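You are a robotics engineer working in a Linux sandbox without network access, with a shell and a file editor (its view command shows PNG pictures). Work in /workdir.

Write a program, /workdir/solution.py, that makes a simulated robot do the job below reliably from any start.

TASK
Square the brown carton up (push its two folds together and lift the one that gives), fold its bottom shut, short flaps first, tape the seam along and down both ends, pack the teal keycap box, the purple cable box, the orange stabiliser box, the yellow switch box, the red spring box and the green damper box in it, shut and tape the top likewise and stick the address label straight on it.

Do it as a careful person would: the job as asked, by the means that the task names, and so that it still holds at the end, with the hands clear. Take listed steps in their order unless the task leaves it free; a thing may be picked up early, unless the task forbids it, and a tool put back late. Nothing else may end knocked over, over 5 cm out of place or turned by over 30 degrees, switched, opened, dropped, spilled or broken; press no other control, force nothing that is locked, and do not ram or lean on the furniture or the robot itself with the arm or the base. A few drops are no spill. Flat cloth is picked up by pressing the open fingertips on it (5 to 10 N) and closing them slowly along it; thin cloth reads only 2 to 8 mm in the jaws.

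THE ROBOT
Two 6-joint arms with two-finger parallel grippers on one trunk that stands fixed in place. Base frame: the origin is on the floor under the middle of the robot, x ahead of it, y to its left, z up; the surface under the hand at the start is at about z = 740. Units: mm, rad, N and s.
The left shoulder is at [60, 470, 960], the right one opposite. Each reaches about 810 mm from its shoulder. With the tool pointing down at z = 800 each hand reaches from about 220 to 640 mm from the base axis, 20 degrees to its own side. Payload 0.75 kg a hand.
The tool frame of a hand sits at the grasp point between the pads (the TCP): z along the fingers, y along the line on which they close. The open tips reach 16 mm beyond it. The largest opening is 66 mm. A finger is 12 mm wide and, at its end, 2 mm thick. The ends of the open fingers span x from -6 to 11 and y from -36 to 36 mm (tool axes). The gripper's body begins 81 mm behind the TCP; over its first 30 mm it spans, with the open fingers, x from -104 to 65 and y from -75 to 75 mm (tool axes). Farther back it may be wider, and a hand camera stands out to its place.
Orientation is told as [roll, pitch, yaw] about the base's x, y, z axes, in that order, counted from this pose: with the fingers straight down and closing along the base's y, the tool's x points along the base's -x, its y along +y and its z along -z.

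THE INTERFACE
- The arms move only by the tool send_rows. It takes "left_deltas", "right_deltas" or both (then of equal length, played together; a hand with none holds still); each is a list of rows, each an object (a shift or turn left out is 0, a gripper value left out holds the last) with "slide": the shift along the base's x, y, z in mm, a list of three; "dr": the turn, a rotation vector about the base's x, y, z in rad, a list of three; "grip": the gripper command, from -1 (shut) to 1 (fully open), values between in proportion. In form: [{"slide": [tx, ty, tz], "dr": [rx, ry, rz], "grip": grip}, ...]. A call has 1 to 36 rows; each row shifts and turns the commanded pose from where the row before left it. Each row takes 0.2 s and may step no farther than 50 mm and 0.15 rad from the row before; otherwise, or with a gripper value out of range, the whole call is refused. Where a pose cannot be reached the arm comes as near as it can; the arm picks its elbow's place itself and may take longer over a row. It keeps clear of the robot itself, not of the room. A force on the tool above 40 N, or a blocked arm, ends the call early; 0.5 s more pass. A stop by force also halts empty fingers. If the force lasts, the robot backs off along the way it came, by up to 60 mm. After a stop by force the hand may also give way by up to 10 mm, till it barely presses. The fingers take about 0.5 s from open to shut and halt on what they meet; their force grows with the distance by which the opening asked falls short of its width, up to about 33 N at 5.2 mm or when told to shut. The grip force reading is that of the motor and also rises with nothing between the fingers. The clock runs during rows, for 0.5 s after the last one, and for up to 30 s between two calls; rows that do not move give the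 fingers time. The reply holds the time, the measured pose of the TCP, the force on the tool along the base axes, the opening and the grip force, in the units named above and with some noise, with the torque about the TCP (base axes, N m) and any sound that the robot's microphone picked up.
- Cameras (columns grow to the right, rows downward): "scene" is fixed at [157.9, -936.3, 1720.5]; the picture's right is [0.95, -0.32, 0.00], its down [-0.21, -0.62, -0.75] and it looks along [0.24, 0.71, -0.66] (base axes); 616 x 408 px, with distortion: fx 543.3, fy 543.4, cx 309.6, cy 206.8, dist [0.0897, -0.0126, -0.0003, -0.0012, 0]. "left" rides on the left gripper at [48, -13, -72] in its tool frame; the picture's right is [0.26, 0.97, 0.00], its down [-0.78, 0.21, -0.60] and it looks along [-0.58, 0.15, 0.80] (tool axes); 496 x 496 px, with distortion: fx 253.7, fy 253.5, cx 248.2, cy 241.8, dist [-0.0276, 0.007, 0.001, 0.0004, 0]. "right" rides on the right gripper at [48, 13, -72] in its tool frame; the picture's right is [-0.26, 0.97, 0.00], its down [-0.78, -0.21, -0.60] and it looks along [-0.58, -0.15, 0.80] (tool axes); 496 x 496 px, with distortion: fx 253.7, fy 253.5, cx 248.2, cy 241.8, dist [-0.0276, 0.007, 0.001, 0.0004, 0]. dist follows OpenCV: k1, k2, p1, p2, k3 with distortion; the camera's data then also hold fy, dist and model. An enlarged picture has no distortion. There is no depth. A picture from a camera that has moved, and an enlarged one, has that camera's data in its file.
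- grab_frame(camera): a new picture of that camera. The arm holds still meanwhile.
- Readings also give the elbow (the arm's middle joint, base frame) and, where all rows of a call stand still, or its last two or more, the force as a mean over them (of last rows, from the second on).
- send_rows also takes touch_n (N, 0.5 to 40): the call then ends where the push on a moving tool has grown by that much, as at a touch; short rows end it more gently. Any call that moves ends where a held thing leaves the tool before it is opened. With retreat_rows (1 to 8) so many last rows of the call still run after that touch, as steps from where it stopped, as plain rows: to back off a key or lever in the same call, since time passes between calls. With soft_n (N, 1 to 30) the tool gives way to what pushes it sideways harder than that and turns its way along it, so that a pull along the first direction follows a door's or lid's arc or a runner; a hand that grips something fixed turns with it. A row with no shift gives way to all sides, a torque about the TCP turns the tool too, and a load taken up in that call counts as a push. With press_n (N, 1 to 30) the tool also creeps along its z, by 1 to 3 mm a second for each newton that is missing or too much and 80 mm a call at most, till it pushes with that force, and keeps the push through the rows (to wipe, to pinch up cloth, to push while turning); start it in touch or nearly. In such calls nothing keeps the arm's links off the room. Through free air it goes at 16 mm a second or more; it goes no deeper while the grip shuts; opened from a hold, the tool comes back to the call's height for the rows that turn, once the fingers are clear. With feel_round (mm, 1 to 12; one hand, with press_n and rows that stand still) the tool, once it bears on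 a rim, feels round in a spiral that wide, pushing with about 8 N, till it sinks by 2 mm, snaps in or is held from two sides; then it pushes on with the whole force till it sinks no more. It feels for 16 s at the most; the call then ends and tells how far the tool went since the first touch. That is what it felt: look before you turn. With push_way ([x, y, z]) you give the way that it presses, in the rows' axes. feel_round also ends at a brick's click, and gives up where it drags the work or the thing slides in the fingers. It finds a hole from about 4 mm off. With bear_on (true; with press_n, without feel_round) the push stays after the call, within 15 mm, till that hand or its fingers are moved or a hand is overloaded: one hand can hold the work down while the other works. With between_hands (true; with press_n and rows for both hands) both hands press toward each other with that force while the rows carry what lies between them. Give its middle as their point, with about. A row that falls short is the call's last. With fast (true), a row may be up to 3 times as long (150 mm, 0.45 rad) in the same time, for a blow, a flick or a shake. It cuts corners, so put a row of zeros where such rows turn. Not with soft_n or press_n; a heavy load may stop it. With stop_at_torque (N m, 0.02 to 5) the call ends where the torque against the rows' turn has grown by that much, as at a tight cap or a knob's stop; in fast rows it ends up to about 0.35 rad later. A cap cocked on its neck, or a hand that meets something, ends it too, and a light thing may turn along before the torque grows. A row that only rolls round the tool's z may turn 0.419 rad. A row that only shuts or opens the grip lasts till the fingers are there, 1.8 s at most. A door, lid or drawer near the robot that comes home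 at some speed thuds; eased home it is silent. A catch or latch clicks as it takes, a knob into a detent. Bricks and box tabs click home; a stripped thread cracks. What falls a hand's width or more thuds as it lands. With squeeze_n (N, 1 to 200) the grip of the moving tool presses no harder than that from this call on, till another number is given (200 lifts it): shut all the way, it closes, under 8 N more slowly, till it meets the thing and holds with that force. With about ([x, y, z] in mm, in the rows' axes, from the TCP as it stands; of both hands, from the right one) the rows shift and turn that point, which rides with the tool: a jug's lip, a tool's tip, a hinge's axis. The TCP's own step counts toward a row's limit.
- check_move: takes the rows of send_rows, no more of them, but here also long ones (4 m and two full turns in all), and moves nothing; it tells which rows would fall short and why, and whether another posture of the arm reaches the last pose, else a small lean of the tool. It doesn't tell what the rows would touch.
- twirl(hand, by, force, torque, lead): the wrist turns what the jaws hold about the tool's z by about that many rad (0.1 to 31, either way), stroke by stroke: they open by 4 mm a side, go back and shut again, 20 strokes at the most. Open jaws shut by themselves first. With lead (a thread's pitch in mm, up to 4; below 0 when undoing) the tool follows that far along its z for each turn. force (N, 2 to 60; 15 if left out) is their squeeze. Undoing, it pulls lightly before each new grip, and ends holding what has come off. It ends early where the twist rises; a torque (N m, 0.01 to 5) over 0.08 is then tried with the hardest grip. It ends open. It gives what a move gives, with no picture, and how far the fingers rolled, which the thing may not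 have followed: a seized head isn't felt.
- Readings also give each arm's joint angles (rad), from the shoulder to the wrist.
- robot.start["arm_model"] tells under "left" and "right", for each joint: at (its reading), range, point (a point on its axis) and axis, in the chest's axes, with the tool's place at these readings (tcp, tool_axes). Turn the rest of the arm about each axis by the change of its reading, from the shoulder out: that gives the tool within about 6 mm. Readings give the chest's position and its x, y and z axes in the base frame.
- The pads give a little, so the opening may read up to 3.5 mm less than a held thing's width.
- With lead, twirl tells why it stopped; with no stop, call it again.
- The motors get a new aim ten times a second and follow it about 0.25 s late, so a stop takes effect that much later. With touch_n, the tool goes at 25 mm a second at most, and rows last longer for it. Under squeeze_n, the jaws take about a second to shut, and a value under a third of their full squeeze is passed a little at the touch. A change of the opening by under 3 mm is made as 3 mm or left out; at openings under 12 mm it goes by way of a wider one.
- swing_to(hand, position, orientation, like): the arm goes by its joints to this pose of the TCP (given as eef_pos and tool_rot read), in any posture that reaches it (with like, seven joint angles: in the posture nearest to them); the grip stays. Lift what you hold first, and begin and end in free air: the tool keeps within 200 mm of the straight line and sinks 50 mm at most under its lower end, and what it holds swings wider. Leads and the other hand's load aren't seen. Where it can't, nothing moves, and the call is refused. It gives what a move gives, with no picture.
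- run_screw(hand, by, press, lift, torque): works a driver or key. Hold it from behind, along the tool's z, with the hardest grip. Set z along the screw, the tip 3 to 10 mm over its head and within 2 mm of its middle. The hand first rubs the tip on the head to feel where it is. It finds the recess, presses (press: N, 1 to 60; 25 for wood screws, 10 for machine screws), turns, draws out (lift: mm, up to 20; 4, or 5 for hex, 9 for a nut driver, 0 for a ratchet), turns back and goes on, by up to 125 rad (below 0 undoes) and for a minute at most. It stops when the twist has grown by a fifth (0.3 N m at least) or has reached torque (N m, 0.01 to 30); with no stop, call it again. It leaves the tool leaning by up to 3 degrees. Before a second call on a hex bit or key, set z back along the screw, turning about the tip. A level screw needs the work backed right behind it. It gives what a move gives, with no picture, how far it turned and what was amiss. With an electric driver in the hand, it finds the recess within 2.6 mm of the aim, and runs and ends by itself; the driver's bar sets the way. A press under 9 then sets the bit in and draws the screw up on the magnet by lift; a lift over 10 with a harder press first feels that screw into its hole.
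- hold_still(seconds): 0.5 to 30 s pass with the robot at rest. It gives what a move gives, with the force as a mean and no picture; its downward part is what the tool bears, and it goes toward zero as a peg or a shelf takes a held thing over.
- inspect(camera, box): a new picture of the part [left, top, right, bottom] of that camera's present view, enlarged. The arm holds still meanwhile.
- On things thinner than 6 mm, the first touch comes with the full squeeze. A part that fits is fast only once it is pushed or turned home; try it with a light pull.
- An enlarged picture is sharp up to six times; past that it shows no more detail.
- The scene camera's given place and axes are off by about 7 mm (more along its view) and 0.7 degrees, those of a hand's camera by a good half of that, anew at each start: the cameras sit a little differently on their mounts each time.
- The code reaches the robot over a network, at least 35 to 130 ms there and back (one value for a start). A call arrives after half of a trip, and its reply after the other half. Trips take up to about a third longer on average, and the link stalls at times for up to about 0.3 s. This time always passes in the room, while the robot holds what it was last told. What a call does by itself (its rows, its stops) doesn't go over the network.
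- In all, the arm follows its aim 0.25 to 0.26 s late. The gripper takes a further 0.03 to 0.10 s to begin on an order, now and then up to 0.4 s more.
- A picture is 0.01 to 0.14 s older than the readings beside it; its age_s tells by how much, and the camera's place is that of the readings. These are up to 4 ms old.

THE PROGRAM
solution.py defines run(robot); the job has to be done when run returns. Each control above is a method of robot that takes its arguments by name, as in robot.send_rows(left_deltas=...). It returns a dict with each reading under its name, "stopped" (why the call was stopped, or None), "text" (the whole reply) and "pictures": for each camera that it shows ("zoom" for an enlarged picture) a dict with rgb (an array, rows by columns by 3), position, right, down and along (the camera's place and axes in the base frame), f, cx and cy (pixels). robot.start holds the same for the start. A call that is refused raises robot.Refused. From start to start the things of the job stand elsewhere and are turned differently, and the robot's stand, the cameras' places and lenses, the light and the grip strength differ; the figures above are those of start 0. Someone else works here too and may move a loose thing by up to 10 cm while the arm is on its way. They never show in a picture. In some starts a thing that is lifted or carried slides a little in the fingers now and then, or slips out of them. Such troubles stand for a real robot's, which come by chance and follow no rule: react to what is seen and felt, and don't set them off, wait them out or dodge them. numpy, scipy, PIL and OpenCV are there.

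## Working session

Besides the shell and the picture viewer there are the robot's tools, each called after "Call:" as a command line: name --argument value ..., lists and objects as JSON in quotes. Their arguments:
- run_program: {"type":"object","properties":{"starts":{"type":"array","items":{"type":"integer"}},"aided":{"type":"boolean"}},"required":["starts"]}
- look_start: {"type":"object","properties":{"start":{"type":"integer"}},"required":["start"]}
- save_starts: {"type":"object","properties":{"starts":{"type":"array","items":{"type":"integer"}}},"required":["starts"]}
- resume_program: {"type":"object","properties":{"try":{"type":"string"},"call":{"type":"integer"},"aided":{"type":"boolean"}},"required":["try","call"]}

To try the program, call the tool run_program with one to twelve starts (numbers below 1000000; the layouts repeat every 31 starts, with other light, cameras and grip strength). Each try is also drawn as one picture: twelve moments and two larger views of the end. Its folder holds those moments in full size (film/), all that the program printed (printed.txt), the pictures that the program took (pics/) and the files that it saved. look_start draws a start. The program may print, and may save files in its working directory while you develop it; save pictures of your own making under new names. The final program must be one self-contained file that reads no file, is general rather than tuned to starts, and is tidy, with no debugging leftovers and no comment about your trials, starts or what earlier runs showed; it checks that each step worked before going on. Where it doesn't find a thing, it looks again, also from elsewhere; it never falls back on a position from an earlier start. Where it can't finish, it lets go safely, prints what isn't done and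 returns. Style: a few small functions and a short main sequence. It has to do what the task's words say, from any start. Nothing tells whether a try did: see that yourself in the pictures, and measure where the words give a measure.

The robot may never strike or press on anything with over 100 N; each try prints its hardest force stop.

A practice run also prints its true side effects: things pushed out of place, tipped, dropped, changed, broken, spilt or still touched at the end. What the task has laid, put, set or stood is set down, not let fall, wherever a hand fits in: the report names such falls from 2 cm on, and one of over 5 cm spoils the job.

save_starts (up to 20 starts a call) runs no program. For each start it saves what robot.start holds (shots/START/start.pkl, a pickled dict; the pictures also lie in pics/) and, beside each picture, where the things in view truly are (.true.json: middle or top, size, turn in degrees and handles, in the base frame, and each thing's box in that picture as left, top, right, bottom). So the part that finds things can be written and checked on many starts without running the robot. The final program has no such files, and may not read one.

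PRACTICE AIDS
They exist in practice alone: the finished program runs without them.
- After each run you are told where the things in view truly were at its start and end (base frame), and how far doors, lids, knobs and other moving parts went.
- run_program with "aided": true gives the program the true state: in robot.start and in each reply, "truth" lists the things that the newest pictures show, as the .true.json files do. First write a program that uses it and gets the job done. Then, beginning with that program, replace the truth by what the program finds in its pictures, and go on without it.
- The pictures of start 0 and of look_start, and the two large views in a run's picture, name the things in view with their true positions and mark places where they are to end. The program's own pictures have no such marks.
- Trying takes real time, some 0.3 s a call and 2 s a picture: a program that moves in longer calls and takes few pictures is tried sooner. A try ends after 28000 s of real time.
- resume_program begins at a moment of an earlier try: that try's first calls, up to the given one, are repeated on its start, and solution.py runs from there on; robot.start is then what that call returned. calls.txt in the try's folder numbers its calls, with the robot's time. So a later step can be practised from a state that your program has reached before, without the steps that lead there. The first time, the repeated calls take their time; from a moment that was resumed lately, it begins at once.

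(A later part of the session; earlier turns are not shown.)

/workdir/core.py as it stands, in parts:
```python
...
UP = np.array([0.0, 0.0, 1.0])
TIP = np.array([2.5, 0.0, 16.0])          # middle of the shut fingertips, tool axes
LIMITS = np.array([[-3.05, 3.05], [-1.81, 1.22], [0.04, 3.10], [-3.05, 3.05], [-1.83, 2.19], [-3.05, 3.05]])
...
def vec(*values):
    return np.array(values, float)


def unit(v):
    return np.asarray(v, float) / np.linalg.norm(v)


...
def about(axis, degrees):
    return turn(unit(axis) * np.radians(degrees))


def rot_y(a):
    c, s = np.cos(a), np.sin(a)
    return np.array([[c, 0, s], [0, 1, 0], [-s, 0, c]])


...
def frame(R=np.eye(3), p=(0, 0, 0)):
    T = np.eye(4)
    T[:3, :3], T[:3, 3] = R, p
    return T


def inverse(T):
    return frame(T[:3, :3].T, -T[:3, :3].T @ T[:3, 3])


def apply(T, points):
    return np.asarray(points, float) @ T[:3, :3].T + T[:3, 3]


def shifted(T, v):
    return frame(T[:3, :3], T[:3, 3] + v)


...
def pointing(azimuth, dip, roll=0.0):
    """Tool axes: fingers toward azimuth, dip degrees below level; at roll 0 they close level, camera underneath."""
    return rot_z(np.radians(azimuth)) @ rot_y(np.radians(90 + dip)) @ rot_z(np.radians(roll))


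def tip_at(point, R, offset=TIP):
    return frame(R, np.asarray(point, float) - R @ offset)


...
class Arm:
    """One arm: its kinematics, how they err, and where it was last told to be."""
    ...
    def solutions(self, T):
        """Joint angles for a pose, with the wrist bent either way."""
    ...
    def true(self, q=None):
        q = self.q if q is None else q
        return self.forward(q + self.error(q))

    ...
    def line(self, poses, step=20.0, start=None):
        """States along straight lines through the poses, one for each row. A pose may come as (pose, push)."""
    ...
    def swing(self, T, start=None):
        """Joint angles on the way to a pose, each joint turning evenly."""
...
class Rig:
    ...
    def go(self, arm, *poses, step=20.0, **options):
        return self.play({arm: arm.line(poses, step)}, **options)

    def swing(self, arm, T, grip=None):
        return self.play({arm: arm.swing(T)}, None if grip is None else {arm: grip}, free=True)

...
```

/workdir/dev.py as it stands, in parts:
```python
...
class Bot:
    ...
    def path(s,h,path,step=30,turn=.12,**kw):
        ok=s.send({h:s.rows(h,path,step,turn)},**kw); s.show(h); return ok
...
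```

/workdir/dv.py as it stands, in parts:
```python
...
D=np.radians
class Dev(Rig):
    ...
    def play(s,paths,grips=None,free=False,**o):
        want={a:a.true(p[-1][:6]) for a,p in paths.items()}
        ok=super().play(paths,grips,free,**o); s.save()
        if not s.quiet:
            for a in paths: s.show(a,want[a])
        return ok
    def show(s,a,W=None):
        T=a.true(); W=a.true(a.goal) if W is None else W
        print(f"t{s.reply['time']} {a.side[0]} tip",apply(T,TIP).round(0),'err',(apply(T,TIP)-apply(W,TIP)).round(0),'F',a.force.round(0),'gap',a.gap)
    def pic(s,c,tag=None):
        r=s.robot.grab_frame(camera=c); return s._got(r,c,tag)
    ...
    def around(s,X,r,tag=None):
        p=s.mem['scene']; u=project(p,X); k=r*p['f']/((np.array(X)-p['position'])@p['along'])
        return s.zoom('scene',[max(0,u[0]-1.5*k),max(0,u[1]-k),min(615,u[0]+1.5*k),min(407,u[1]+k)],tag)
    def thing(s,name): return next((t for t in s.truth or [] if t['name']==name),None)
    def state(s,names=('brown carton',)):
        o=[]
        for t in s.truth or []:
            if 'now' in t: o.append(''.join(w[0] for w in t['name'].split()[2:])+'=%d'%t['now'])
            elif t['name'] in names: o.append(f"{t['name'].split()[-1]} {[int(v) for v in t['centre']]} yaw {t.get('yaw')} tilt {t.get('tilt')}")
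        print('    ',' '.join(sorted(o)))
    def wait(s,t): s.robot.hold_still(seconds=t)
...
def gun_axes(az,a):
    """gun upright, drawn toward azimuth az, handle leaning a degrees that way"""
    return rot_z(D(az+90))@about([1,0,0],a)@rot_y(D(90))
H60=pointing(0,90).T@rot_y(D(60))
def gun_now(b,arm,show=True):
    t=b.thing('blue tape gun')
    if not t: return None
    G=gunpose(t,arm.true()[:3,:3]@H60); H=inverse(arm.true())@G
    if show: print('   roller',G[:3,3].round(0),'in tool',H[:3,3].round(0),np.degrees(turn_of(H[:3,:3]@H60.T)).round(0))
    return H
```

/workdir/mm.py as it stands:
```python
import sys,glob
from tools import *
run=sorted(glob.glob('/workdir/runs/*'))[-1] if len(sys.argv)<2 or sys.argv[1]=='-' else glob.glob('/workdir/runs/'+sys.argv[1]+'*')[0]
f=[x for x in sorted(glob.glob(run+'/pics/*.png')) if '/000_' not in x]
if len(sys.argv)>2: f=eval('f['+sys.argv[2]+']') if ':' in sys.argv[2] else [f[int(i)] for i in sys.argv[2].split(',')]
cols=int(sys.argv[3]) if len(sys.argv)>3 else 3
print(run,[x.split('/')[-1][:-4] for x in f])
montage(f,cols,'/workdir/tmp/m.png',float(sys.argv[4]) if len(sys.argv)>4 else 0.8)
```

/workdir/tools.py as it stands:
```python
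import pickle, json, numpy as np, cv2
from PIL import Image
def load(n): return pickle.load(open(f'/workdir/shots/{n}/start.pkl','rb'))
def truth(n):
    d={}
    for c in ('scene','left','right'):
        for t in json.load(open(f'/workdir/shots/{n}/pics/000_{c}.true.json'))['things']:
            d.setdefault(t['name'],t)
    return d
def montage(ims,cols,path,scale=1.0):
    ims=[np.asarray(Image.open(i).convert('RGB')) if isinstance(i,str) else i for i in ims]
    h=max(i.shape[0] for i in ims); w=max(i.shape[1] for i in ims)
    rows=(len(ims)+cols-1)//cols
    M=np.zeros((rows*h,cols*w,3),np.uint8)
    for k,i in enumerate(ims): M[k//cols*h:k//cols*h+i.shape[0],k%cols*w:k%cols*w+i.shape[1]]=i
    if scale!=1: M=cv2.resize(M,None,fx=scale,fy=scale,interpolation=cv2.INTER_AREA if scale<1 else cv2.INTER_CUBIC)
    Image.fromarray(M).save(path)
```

Call:
resume_program --try "024_start0" --call 26 --aided true

```text
start 0: the program crashed; ended at 57 s after 7 calls; force stops 0; side effects: post carton left is still touched; post gun is still touched; picture: runs/025_start0/film.png
truly, at the start (base frame, mm): brown carton middle [476.0, 90.0, 742.0], turned -90.0 degrees; teal keycap box middle [350.0, 297.0, 758.0], turned -171.0 degrees; brown carton inside top [434.0, 90.0, 823.0], turned -90.0 degrees; purple cable box middle [675.0, 276.0, 758.0], turned -111.0 degrees; orange stabiliser box middle [565.0, 276.0, 758.0], turned -35.0 degrees; yellow switch box middle [327.0, 436.0, 758.0], turned 48.0 degrees; red spring box middle [566.0, 486.0, 758.0], turned 163.0 degrees; green damper box middle [657.0, 169.0, 758.0], turned -115.0 degrees; address label middle [561.0, -400.0, 815.0], turned -90.0 degrees; brown carton back bottom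 flap middle [387.0, -70.0, 751.0], turned to 0.0 degrees (shut 90.0, open 0.0); brown carton front bottom flap middle [387.0, 90.0, 742.0], turned to 0.0 degrees (shut 90.0, open 0.0); brown carton left bottom flap middle [391.0, 125.0, 748.0], turned to 0.0 degrees (shut 90.0, open 0.0); brown carton right bottom flap middle [391.0, -105.0, 745.0], turned to -0.0 degrees (shut 90.0, open 0.0); brown carton back wall middle [476.0, -70.0, 751.0], turned to 178.0 degrees (shut 90.0, open 0.0); brown carton left wall middle [476.0, 125.0, 748.0], turned to 2.0 degrees (shut 90.0, open 0.0); brown carton right wall middle [476.0, -105.0, 745.0], turned to 2.0 degrees (shut 90.0, open 0.0)
truly, at the end (base frame, mm): brown carton middle [427.0, 85.0, 742.0], turned -93.0 degrees; teal keycap box middle [350.0, 297.0, 758.0], turned -171.0 degrees; brown carton inside top [385.0, 87.0, 823.0], turned -93.0 degrees; purple cable box middle [675.0, 276.0, 758.0], turned -111.0 degrees; orange stabiliser box middle [565.0, 276.0, 758.0], turned -35.0 degrees; yellow switch box middle [327.0, 436.0, 758.0], turned 48.0 degrees; red spring box middle [566.0, 486.0, 758.0], turned 163.0 degrees; green damper box middle [657.0, 169.0, 758.0], turned -115.0 degrees; address label middle [561.0, -400.0, 815.0], turned -90.0 degrees; brown carton left wall middle [429.0, 120.0, 748.0], turned to 2.0 degrees (shut 90.0, open 0.0); brown carton left bottom flap middle [344.0, 124.0, 748.0], turned to 0.0 degrees (shut 90.0, open 0.0); brown carton left top flap middle [514.0, 115.0, 748.0], turned to 0.0 degrees (shut 90.0, open 0.0); blue tape gun middle [395.0, -93.0, 886.0], turned 25.0 degrees; brown carton front bottom flap middle [339.0, 89.0, 742.0], turned to 0.1 degrees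 (shut 90.0, open 0.0); brown carton front top flap middle [516.0, 80.0, 742.0], turned to 0.1 degrees (shut 90.0, open 0.0); brown carton right bottom flap middle [332.0, -106.0, 745.0], turned to 0.1 degrees (shut 90.0, open 0.0)
truly, parts that move: brown carton back bottom flap turns from 90 (shut) to 0 (open) degrees: 0 at the start, 0 to 0 on the way, 0 at the end; brown carton front bottom flap turns from 90 (shut) to 0 (open) degrees: 0 at the start, 0 to 0.1 on the way, 0.1 at the end; brown carton left bottom flap turns from 90 (shut) to 0 (open) degrees: 0 at the start, 0 to 0 on the way, 0 at the end; brown carton right bottom flap turns from 90 (shut) to 0 (open) degrees: -0 at the start, -0 to 0.1 on the way, 0.1 at the end; brown carton back wall turns from 90 (shut) to 0 (open) degrees: 178 at the start, 178 to 178 on the way, 178 at the end; brown carton left wall turns from 90 (shut) to 0 (open) degrees: 2 at the start, 2 to 2 on the way, 2 at the end; brown carton right wall turns from 90 (shut) to 0 (open) degrees: 2 at the start, 2 to 2 on the way, 2 at the end; brown carton left top flap turns from 90 (shut) to 0 (open) degrees: 0 at the start, 0 to 0 on the way, 0 at the end
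resumed at 44.6 44.6
t48.6 r tip [ 343. -100.  960.] err [ 1. -3. 19.] F [ 7.  6. -6.] gap 21.6
t50.2 r tip [ 337. -103.  919.] err [-5. -6. 13.] F [-0.  1.  8.] gap 22.1
t54.2 r tip [ 279. -133.  920.] err [-3. -7. 14.] F [ 6.  4. -5.] gap 22.1
   roller [414. -81. 766.] in tool [-114.  -42.  187.] [-1. -1.  1.]
t56.7 r tip [ 335. -105.  914.] err [-6. -8.  8.] F [-5. -4.  3.] gap 22.3
   roller [475. -54. 765.] in tool [-116.  -37.  186.] [-2. -1.  1.]
Traceback (most recent call last):
  File "solution.py", line 12, in run
    b.go(R,T(440,800,30,-120),T(400,800,-28,-120),step=15)
    ~~~~^^^^^^^^^^^^^^^^^^^^^^^^^^^^^^^^^^^^^^^^^^^^^^^^^^
  File "/workdir/core.py", line 236, in go
    return self.play({arm: arm.line(poses, step)}, **options)
                           ~~~~~~~~^^^^^^^^^^^^^
  File "/workdir/core.py", line 181, in line
    raise Failed(f"the {self.side} arm cannot reach {np.round(T[:3, 3])}")
core.Failed: the right arm cannot reach [ 537. -123.  977.]
```

```bash
cd /workdir; python3 mm.py - -6: 3 1
```

```text
/workdir/runs/025_start0 ['044_zoom', '046_zoom']
```

View /workdir/tmp/m.png

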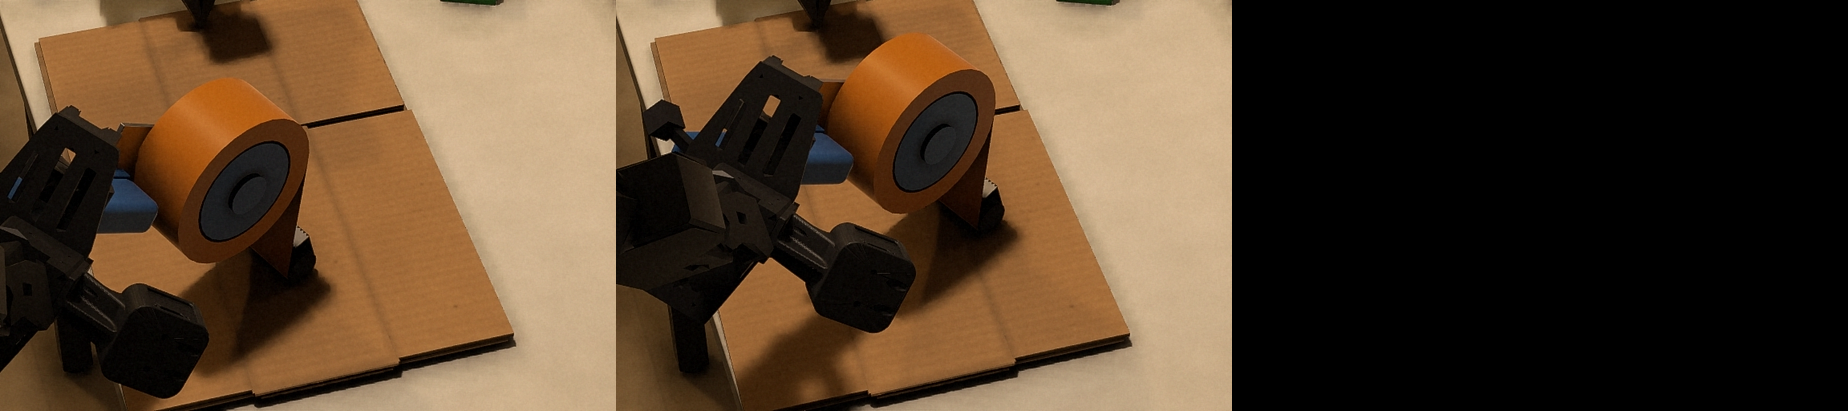

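```bash
cd /workdir; grep " 62.0" runs/024_start0/calls.txt; cat > solution.py <<'E'
import sys; sys.path.insert(0,'/workdir')
from dv import *
def run(robot):
    b=Dev(robot,'024'); L,R=b.arms
    H=frame(H60,[-114,-38,200]); R.point=H[:3,3]
    def T(x,z,a,y=-60,o=0,az=180): return frame(about([1,0,0],o)@gun_axes(az,a),[x,y,z])@inverse(H)
    def see(): b.around([420,-80,780],140); gun_now(b,R)
    b.go(R,T(370,790,-32,az=165),step=10)
    b.go(R,(T(370,760,-32,az=165),[0,0,-20]),step=8); b.wait(1); see()
    b.go(R,(T(330,760,-30,-50,az=165),[0,0,-15]),step=8); see()
    b.go(R,T(340,800,0,-120),T(480,800,15,-120,-6),step=15)
    b.go(R,(T(480,755,15,-120,-6),[0,0,-25]),step=8); b.wait(1)
    b.go(R,(T(400,755,15,-120,6),[0,0,-25]),step=8); see()
    b.go(R,T(340,830,15,-120),step=15); see()
E
T=62 python3 dry.py 2| tail -1
```

```text
36 62.0 s send_rows
37 62.0 s inspect
dry ok 77.1
```

Call:
resume_program --try "024_start0" --call 36 --aided true

```text
start 0: the program ran to its end; ended at 82 s after 13 calls; force stops 0; side effects: post carton left is still touched; post gun is still touched; picture: runs/026_start0/film.png
truly, at the start (base frame, mm): brown carton middle [476.0, 90.0, 742.0], turned -90.0 degrees; teal keycap box middle [350.0, 297.0, 758.0], turned -171.0 degrees; brown carton inside top [434.0, 90.0, 823.0], turned -90.0 degrees; purple cable box middle [675.0, 276.0, 758.0], turned -111.0 degrees; orange stabiliser box middle [565.0, 276.0, 758.0], turned -35.0 degrees; yellow switch box middle [327.0, 436.0, 758.0], turned 48.0 degrees; red spring box middle [566.0, 486.0, 758.0], turned 163.0 degrees; green damper box middle [657.0, 169.0, 758.0], turned -115.0 degrees; address label middle [561.0, -400.0, 815.0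], turned -90.0 degrees; brown carton back bottom flap middle [387.0, -70.0, 751.0], turned to 0.0 degrees (shut 90.0, open 0.0); brown carton front bottom flap middle [387.0, 90.0, 742.0], turned to 0.0 degrees (shut 90.0, open 0.0); brown carton left bottom flap middle [391.0, 125.0, 748.0], turned to 0.0 degrees (shut 90.0, open 0.0); brown carton right bottom flap middle [391.0, -105.0, 745.0], turned to -0.0 degrees (shut 90.0, open 0.0); brown carton back wall middle [476.0, -70.0, 751.0], turned to 178.0 degrees (shut 90.0, open 0.0); brown carton left wall middle [476.0, 125.0, 748.0], turned to 2.0 degrees (shut 90.0, open 0.0); brown carton right wall middle [476.0, -105.0, 745.0], turned to 2.0 degrees (shut 90.0, open 0.0)
truly, at the end (base frame, mm): brown carton middle [428.0, 84.0, 742.0], turned -93.0 degrees; teal keycap box middle [350.0, 297.0, 758.0], turned -171.0 degrees; purple cable box middle [675.0, 276.0, 758.0], turned -111.0 degrees; orange stabiliser box middle [565.0, 276.0, 758.0], turned -35.0 degrees; red spring box middle [566.0, 486.0, 758.0], turned 163.0 degrees; green damper box middle [657.0, 169.0, 758.0], turned -115.0 degrees; address label middle [561.0, -400.0, 815.0], turned -90.0 degrees; brown carton left wall middle [429.0, 119.0, 748.0], turned to 2.0 degrees (shut 90.0, open 0.0); brown carton left bottom flap middle [345.0, 124.0, 748.0], turned to 0.0 degrees (shut 90.0, open 0.0); brown carton left top flap middle [514.0, 115.0, 748.0], turned to 0.0 degrees (shut 90.0, open 0.0); blue tape gun middle [349.0, -150.0, 1013.0], turned -58.0 degrees; brown carton front bottom flap middle [339.0, 89.0, 742.0], turned to 0.1 degrees (shut 90.0, open 0.0); brown carton front top flap middle [516.0, 79.0, 742.0], turned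 to 0.1 degrees (shut 90.0, open 0.0); brown carton back wall middle [419.0, -75.0, 751.0], turned to 178.0 degrees (shut 90.0, open 0.0); brown carton back bottom flap middle [330.0, -71.0, 751.0], turned to 0.4 degrees (shut 90.0, open 0.0); brown carton back top flap middle [508.0, -80.0, 751.0], turned to 0.4 degrees (shut 90.0, open 0.0)
truly, parts that move: brown carton back bottom flap turns from 90 (shut) to 0 (open) degrees: 0 at the start, 0 to 0.4 on the way, 0.4 at the end; brown carton front bottom flap turns from 90 (shut) to 0 (open) degrees: 0 at the start, 0 to 0.1 on the way, 0.1 at the end; brown carton left bottom flap turns from 90 (shut) to 0 (open) degrees: 0 at the start, 0 to 0 on the way, 0 at the end; brown carton right bottom flap turns from 90 (shut) to 0 (open) degrees: -0 at the start, -0.1 to 0.1 on the way, -0.1 at the end; brown carton back wall turns from 90 (shut) to 0 (open) degrees: 178 at the start, 178 to 178 on the way, 178 at the end; brown carton left wall turns from 90 (shut) to 0 (open) degrees: 2 at the start, 2 to 2 on the way, 2 at the end; brown carton right wall turns from 90 (shut) to 0 (open) degrees: 2 at the start, 2 to 2 on the way, 2 at the end; brown carton left top flap turns from 90 (shut) to 0 (open) degrees: 0 at the start, 0 to 0 on the way, 0 at the end
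resumed at 62.0 62.0
t64.2 r tip [516. -93. 956.] err [ 1. -4.  2.] F [-16.  -7.  -6.] gap 21.6
t65.7 r tip [515. -99. 913.] err [  0.  -9. -12.] F [ 4.  2. 10.] gap 23.0
   roller [360. -66. 765.] in tool [-108.  -59.  193.] [3. 1. 8.]
t69.2 r tip [472. -86. 925.] err [ 3. -8. -5.] F [14.  7. -1.] gap 22.6
   roller [329. -59. 765.] in tool [-108.  -55.  193.] [3. 1. 7.]
t72.9 r tip [ 460.  -89. 1023.] err [-1. -1.  5.] F [-8. -7. -8.] gap 21.6
t74.7 r tip [457. -87. 971.] err [-3.  1. -2.] F [ 5.  6. 19.] gap 21.8
t79.3 r tip [ 374. -142.  963.] err [ -6.  -8. -12.] F [ 8.  6. -5.] gap 21.6
   roller [ 428. -159.  760.] in tool [-129.    6.  181.] [-48. -11.  58.]
t81.4 r tip [ 322. -112. 1065.] err [ 1. -1. 15.] F [  2.   2. -10.] gap 21.6
   roller [ 385. -136.  868.] in tool [-123.    8.  182.] [-48. -10.  60.]
```

```bash
cd /workdir; python3 mm.py - -4: 2 1
```

```text
/workdir/runs/026_start0 ['056_zoom', '058_zoom', '065_zoom', '067_zoom']
```

View /workdir/tmp/m.png

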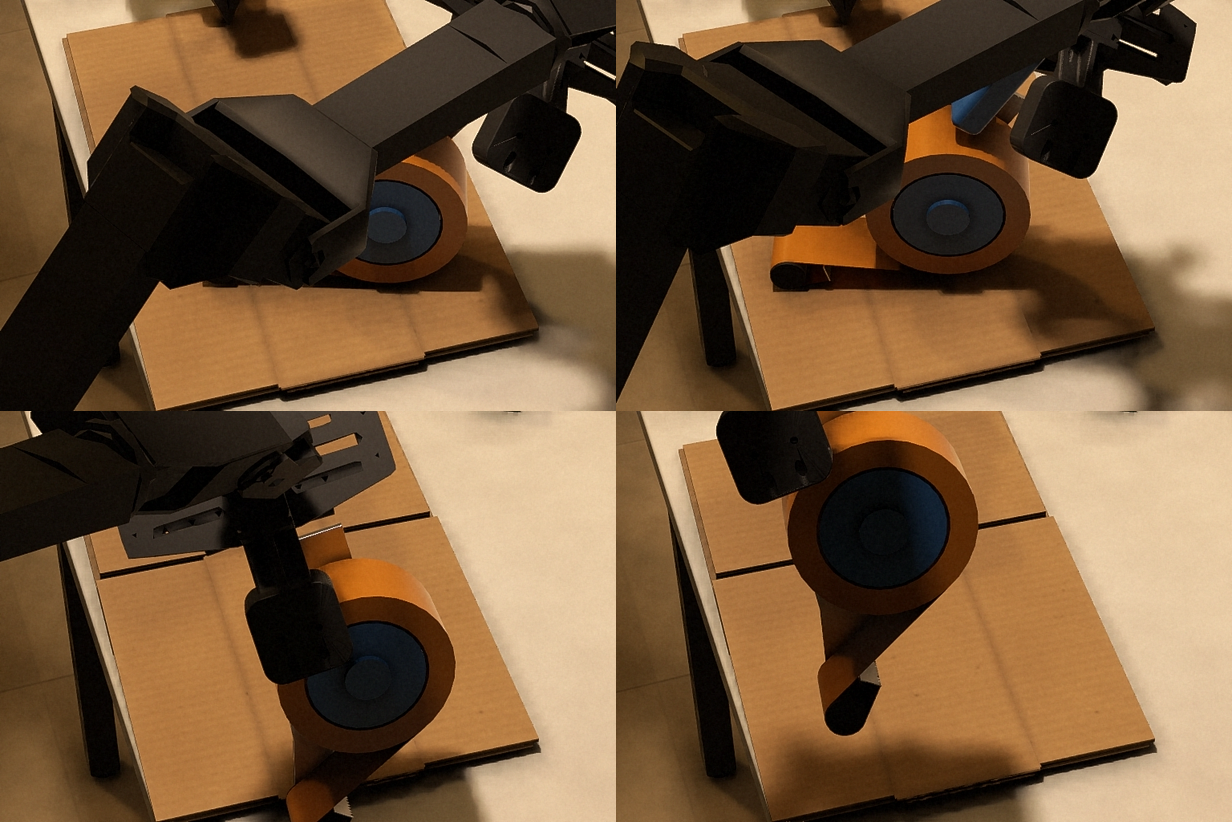

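```bash
cd /workdir; cat > tmp/r2.py <<'E'
import sys; sys.path.insert(0,'/workdir')
from dv import *; import tools
s=tools.load(0); R=Arm('right',s)
def grip(p):
    Q=pointing(0,90).T@rot_y(D(p)); return frame(Q,Q@[215,-33.5,0]+[0,0,0])
def ok(T,f):
    so=R.solutions(T)
    if not so: return None
    q=so[f]
    if (q<LIMITS[:,0]+.05).any() or (q>LIMITS[:,1]-.05).any() or q[2]<D(32): return None
    return q
for piv in (60,30):
  H=grip(piv)
  for top in (921,839):
    for c in ((400,30),(360,0),(430,-60)):
      print('pivot',piv,'top',top,'centre',c)
      for az in range(0,360,30):
        d=np.array([np.cos(D(az)),np.sin(D(az)),0]); C=np.array([*c,top]); o=[]
        for f in (0,1):
          rs=[]
          for P in (C-130*d-[0,0,35],C-115*d+[0,0,12],C+115*d+[0,0,12],C+130*d-[0,0,35]):
            rs.append(''.join('.' if (q:=ok(frame(gun_axes(az,a),P)@inverse(H),f)) is None else ('s' if abs(q[4])<D(15) else '#') for a in range(-30,91,10)))
          if all('#' in r for r in rs) and '#' in rs[0][:5]: print('   az',az,f,*rs)
E
python3 tmp/r2.py
```

```text
pivot 60 top 921 centre (400, 30)
   az 60 0 ####......... ####......... #............ #............
   az 60 1 ####......... ###.......... #............ #............
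   az 90 0 #####........ ####......... #............ ##...........
   az 90 1 #.###........ ..##......... #............ ##...........
   az 120 0 #..###....... ..##......... ##........... ##...........
   az 120 1 ##..##....... ##........... #............ #............
pivot 60 top 921 centre (360, 0)
   az 60 0 #####........ ####......... #............ #............
   az 60 1 ####......... ###.......... #............ #............
   az 90 0 ######....... #####........ ##........... ##...........
   az 90 1 #.###........ .####........ ##........... ##...........
   az 120 0 #..#####..... #.####....... ###.......... ###..........
   az 120 1 ##..####..... ##..##....... #.#.......... #.#..........
   az 150 0 ...###.###### ....##..##### #...#........ #..###.......
   az 150 1 ...#.######## .....######## ###.#........ ###.##.......
pivot 60 top 921 centre (430, -60)
   az 30 0 ####......... ###.......... #............ #............
   az 30 1 ##........... #............ #............ #............
   az 60 0 ######....... #####........ ##........... ##...........
   az 60 1 ####......... ####......... ##........... ##...........
   az 90 0 .######...... ######....... ##........... ##...........
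   az 90 1 #.####....... #.###........ .#........... ##...........
   az 120 0 ##..#######.. ##...####.... ###.......... .###.........
   az 120 1 ###.#######.. ###.#####.... ##........... ##.#.........
   az 150 0 ....###.##### .....##..#### ###...####### ###..#######.
pivot 60 top 839 centre (400, 30)
   az 60 0 #####........ #####........ #............ #............
   az 60 1 ####......... ####......... #............ #............
   az 90 0 ######....... #####........ ##........... ##...........
   az 90 1 ######....... #####........ ##........... ##...........
   az 120 0 ##.#####..... #..####...... ###.......... ###..........
   az 120 1 ###.####..... ##..###...... #.#.......... #.#..........
   az 150 0 ...###.#####. ....##.###### ##..##....... ##..###......
   az 150 1 ...#.#######. .....######## ###.##....... ###.###......
pivot 60 top 839 centre (360, 0)
   az 30 0 ####......... ####......... #............ #............
   az 30 1 .##.......... ##........... #............ #............
   az 60 0 ######....... #####........ ##........... ##...........
   az 60 1 #####........ ####......... ##........... ##...........
   az 90 0 #######...... ######....... ###.......... ###..........
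   az 90 1 ######....... ######....... ###.......... ###..........
   az 120 0 ##.######.... #..#####..... ####......... ####.........
   az 120 1 #########.... ##.#####..... #.##......... #.##.........
   az 150 0 .####.####### ..###..###### ##..####..... ##.#####.....
   az 150 1 .###.######## ..##.######## ###.####..... ###.####.....
   az 180 0 ....######### .....######## ######.###### #####.#######
   az 180 1 ....#..###### .......###### ####.######## ####.########
pivot 60 top 839 centre (430, -60)
   az 30 0 #####........ ####......... #............ ##...........
   az 30 1 ####......... ###.......... #............ ##...........
   az 60 0 ######....... ######....... ##........... ##...........
   az 60 1 #####........ #####........ ##........... ##...........
   az 90 0 ########..... .######...... ###.......... ###..........
   az 90 1 #.#####...... #.####....... ###.......... ###..........
   az 120 0 ###.#######.. ##..#######.. .###......... .####........
   az 120 1 ###.#######.. ###.#######.. ##.#......... ##.##........
   az 150 0 ...###.###### ...###.###### ###..#######. ###.#######..
   az 150 1 ...#.######## ...#.######## ###.########. ###.#######..
pivot 30 top 921 centre (400, 30)
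   az 60 0 #####........ ####......... #............ #............
   az 60 1 ###.......... ###.......... #............ #............
   az 90 0 #######...... ######....... ##........... ##...........
   az 90 1 #######...... ######....... ##........... ##...........
   az 120 0 ############. #.########### ####......... s###.........
   az 120 1 ##.#########. ##.########## ####......... s###.........
   az 150 0 ######.###### .#####.###### ##.########## ##.#########.
   az 150 1 #####.####### .####.####### ###.######### ############.
pivot 30 top 921 centre (360, 0)
   az 60 0 ######....... #####........ #............ #............
   az 60 1 ###.......... ##........... #............ #............
   az 90 0 #########.... ########..... ###.......... ###..........
   az 90 1 #########.... ########..... ###.......... ###..........
   az 120 0 ############# #.########### #####........ #####........
   az 120 1 ##.########## ############# #####........ #####........
   az 150 0 ############# ######.###### ##.########## ##.##########
   az 150 1 #####.####### #####.####### ############# #############
   az 180 0 ....####s#.## ....####s.### ############# ######s######
   az 180 1 ....####.#### ....####ss### ############# ######s######
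pivot 30 top 921 centre (430, -60)
   az 60 0 #######...... ######....... ##........... ##...........
   az 60 1 #####........ ####......... ##........... ##...........
   az 90 0 s#########... #########.... ###.......... ####.........
   az 90 1 s#########... #########.... ###.......... ####.........
   az 120 0 ###.######### ###.######### s#####....... s######......
   az 120 1 ###.######### ###.######### .#####....... s######......
   az 150 0 ######ss##### .######.##### ####.######## #############
   az 150 1 ######.s##### .#####.###### ############# ###.#########
   az 180 0 ....######### ....########. #######ss#### ######ss#####
   az 180 1 ....######### ....######### #######ss#### ######ss#####
pivot 30 top 839 centre (400, 30)
   az 60 0 ######....... #####........ #............ #............
   az 60 1 #####........ ####......... #............ #............
   az 90 0 ########..... #######...... ###.......... ###..........
   az 90 1 ########..... #######...... ###.......... ###..........
   az 120 0 #sss#######.. #ss#########. s####........ s####........
   az 120 1 #sss#######.. #ss#########. s####........ s####........
   az 150 0 #####ss###### #####ss###### ############. ##ss#######..
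   az 150 1 #####ss###### #####.s###### ############. ##ss#######..
   az 180 0 ....######... ....######... ######ss##### #####ss######
   az 180 1 ....######### ....######### ######.s##### #####ss######
pivot 30 top 839 centre (360, 0)
   az 60 0 #######...... ######....... ##........... ##...........
   az 60 1 #####........ ####......... ##........... ##...........
   az 90 0 #########.... ########..... ###.......... ###..........
   az 90 1 #########.... ########..... ###.......... ###..........
   az 120 0 #sss########. #ss########## s#####....... ######.......
   az 120 1 #sss########. #ss########## s#####....... ######.......
   az 150 0 ####sss###### #####ss###### ##s########## #sss########.
   az 150 1 ####s.s###### #####ss###### ##s########## #sss########.
   az 180 0 ...######...# ...######..## #####ss###### #####ss######
   az 180 1 ...########## ...########## #####ss###### #####ss######
pivot 30 top 839 centre (430, -60)
   az 30 0 ####......... ###.......... #............ #............
   az 60 0 #######...... #######...... ##........... ##...........
   az 60 1 ######....... #####........ ##........... ##...........
   az 90 0 ##########... s#########... ####......... ####.........
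   az 90 1 ##########... s#########... ####......... ####.........
   az 120 0 ##sss######## ##ss######### ss#####...... ss#####......
   az 120 1 ##sss######## ##ss######### ss#####...... ss#####......
   az 150 0 #####sss##### ######ss##### ###ss######## ###ss########
   az 150 1 #####sss##### ######.s##### ###ss######## ###ss########
   az 180 0 ....########. ....########. ######ss##### ######s######
   az 180 1 ....######### ....####.#### ######ss##### ######.######
```

```bash
cd /workdir; cat > solution.py <<'E'
import sys; sys.path.insert(0,'/workdir')
from dv import *
def run(robot):
    b=Dev(robot,'011'); L,R=b.arms; b.quiet=True
    b.pic('scene'); c=b.thing('brown carton'); C=frame(about(UP,c['yaw']+90),[*c['centre'][:2],0])
    Q=C[:3,:3]; Y=Q[:,1]
    P=lambda y,z,x=0: apply(C,[x,y,z])
    RL=lambda d: Q@pointing(-90,d,-90); RR=lambda d: Q@pointing(90,d,90)
    def ang():
        b.pic('scene'); b.state(); return (b.thing('brown carton left wall') or b.thing('brown carton right wall') or {'now':0})['now']
    zl,zr=741,748
    b.play({L:L.swing(tip_at(P(130,790),RL(55))),R:R.swing(tip_at(P(-290,790),RR(55)))},free=True)
    b.play({L:L.line([(tip_at(P(130,zl),RL(55)),[0,0,-6])],10),R:R.line([(tip_at(P(-290,741),RR(55)),[0,0,-3])],10)}); b.show(R)
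    z0=apply(R.true(),TIP)[2]
    b.play({R:R.line([tip_at(P(-290,z0+7),RR(55))],4)}); b.show(R)
    zr=z0+7
    b.play({L:L.line([(tip_at(P(117,zl),RL(55)),-8*Y-6*UP)],4),R:R.line([(tip_at(P(-279,zr),RR(55)),8*Y)],4)}); b.show(R)
    def arc(t): return P(-115-160*np.cos(D(t))-3,zr-5+160*np.sin(D(t)))
    def dg(t): return unit(P(115,743)-arc(t))
    def step(t,f,dl): b.play({L:L.line([(tip_at(P(117,zl),RL(dl)),-f*Y-(4+f/5)*UP)],6),R:R.line([(tip_at(arc(t),RR(55)),f*dg(t))],6)}); b.show(R); ang()
    for t,f,dl in ((10,10,55),(14,22,55),(30,12,55),(50,5,50),(75,4,45)): step(t,f,dl)
    g=30
    def V(t,f,d): 
        off=vec(2.5,0,16-g/2/np.tan(D(t/2))); R.point=off
        return (tip_at(P(-115-160*np.cos(D(t)),743+160*np.sin(D(t)))-3*dg(t),RR(d),off),f)
    b.play({R:R.line([V(80,4*dg(80),45)],6)},{R:g/33-1}); b.show(R); ang()
    b.play({R:R.line([V(95,3*Y-12*UP,52)],6)}); b.show(R); ang()
    b.play({L:L.line([tip_at(P(150,760),RL(45)),tip_at(P(330,860),RL(60))],20)}); ang()
    for t,f in ((110,10),(125,7),(140,6)):
        b.play({R:R.line([V(t,2*Y-f*UP,55)],6)}); b.show(R); ang()
    b.wait(3)
    b.play({R:R.line([V(t,-1*UP,55) for t in (125,110,95,80)],8)}); ang()
    b.go(R,shifted(R.true(),[0,-40,40])); ang(); b.wait(10); ang()
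E
T=9.2 python3 dry.py | tail -1
```

```text
t35.8 r tip [476.  69. 870.] err [0. 0. 0.] F [-1.  1. -0.] gap 30.0Traceback (most recent call last):
  File "/workdir/dry.py", line 30, in <module>
    os.chdir('/workdir/tmp'); runpy.run_path('/workdir/solution.py')['run'](f); print('dry ok',f.t)
                              ~~~~~~~~~~~~~~~~~~~~~~~~~~~~~~~~~~~~~~~~~~~~~^^^
  File "/workdir/solution.py", line 30, in run
    b.play({R:R.line([V(t,2*Y-f*UP,55)],6)}); b.show(R); ang()
              ~~~~~~^^^^^^^^^^^^^^^^^^^^^^
  File "/workdir/core.py", line 181, in line
    raise Failed(f"the {self.side} arm cannot reach {np.round(T[:3, 3])}")
core.Failed: the right arm cannot reach [478.  89. 857.]
```

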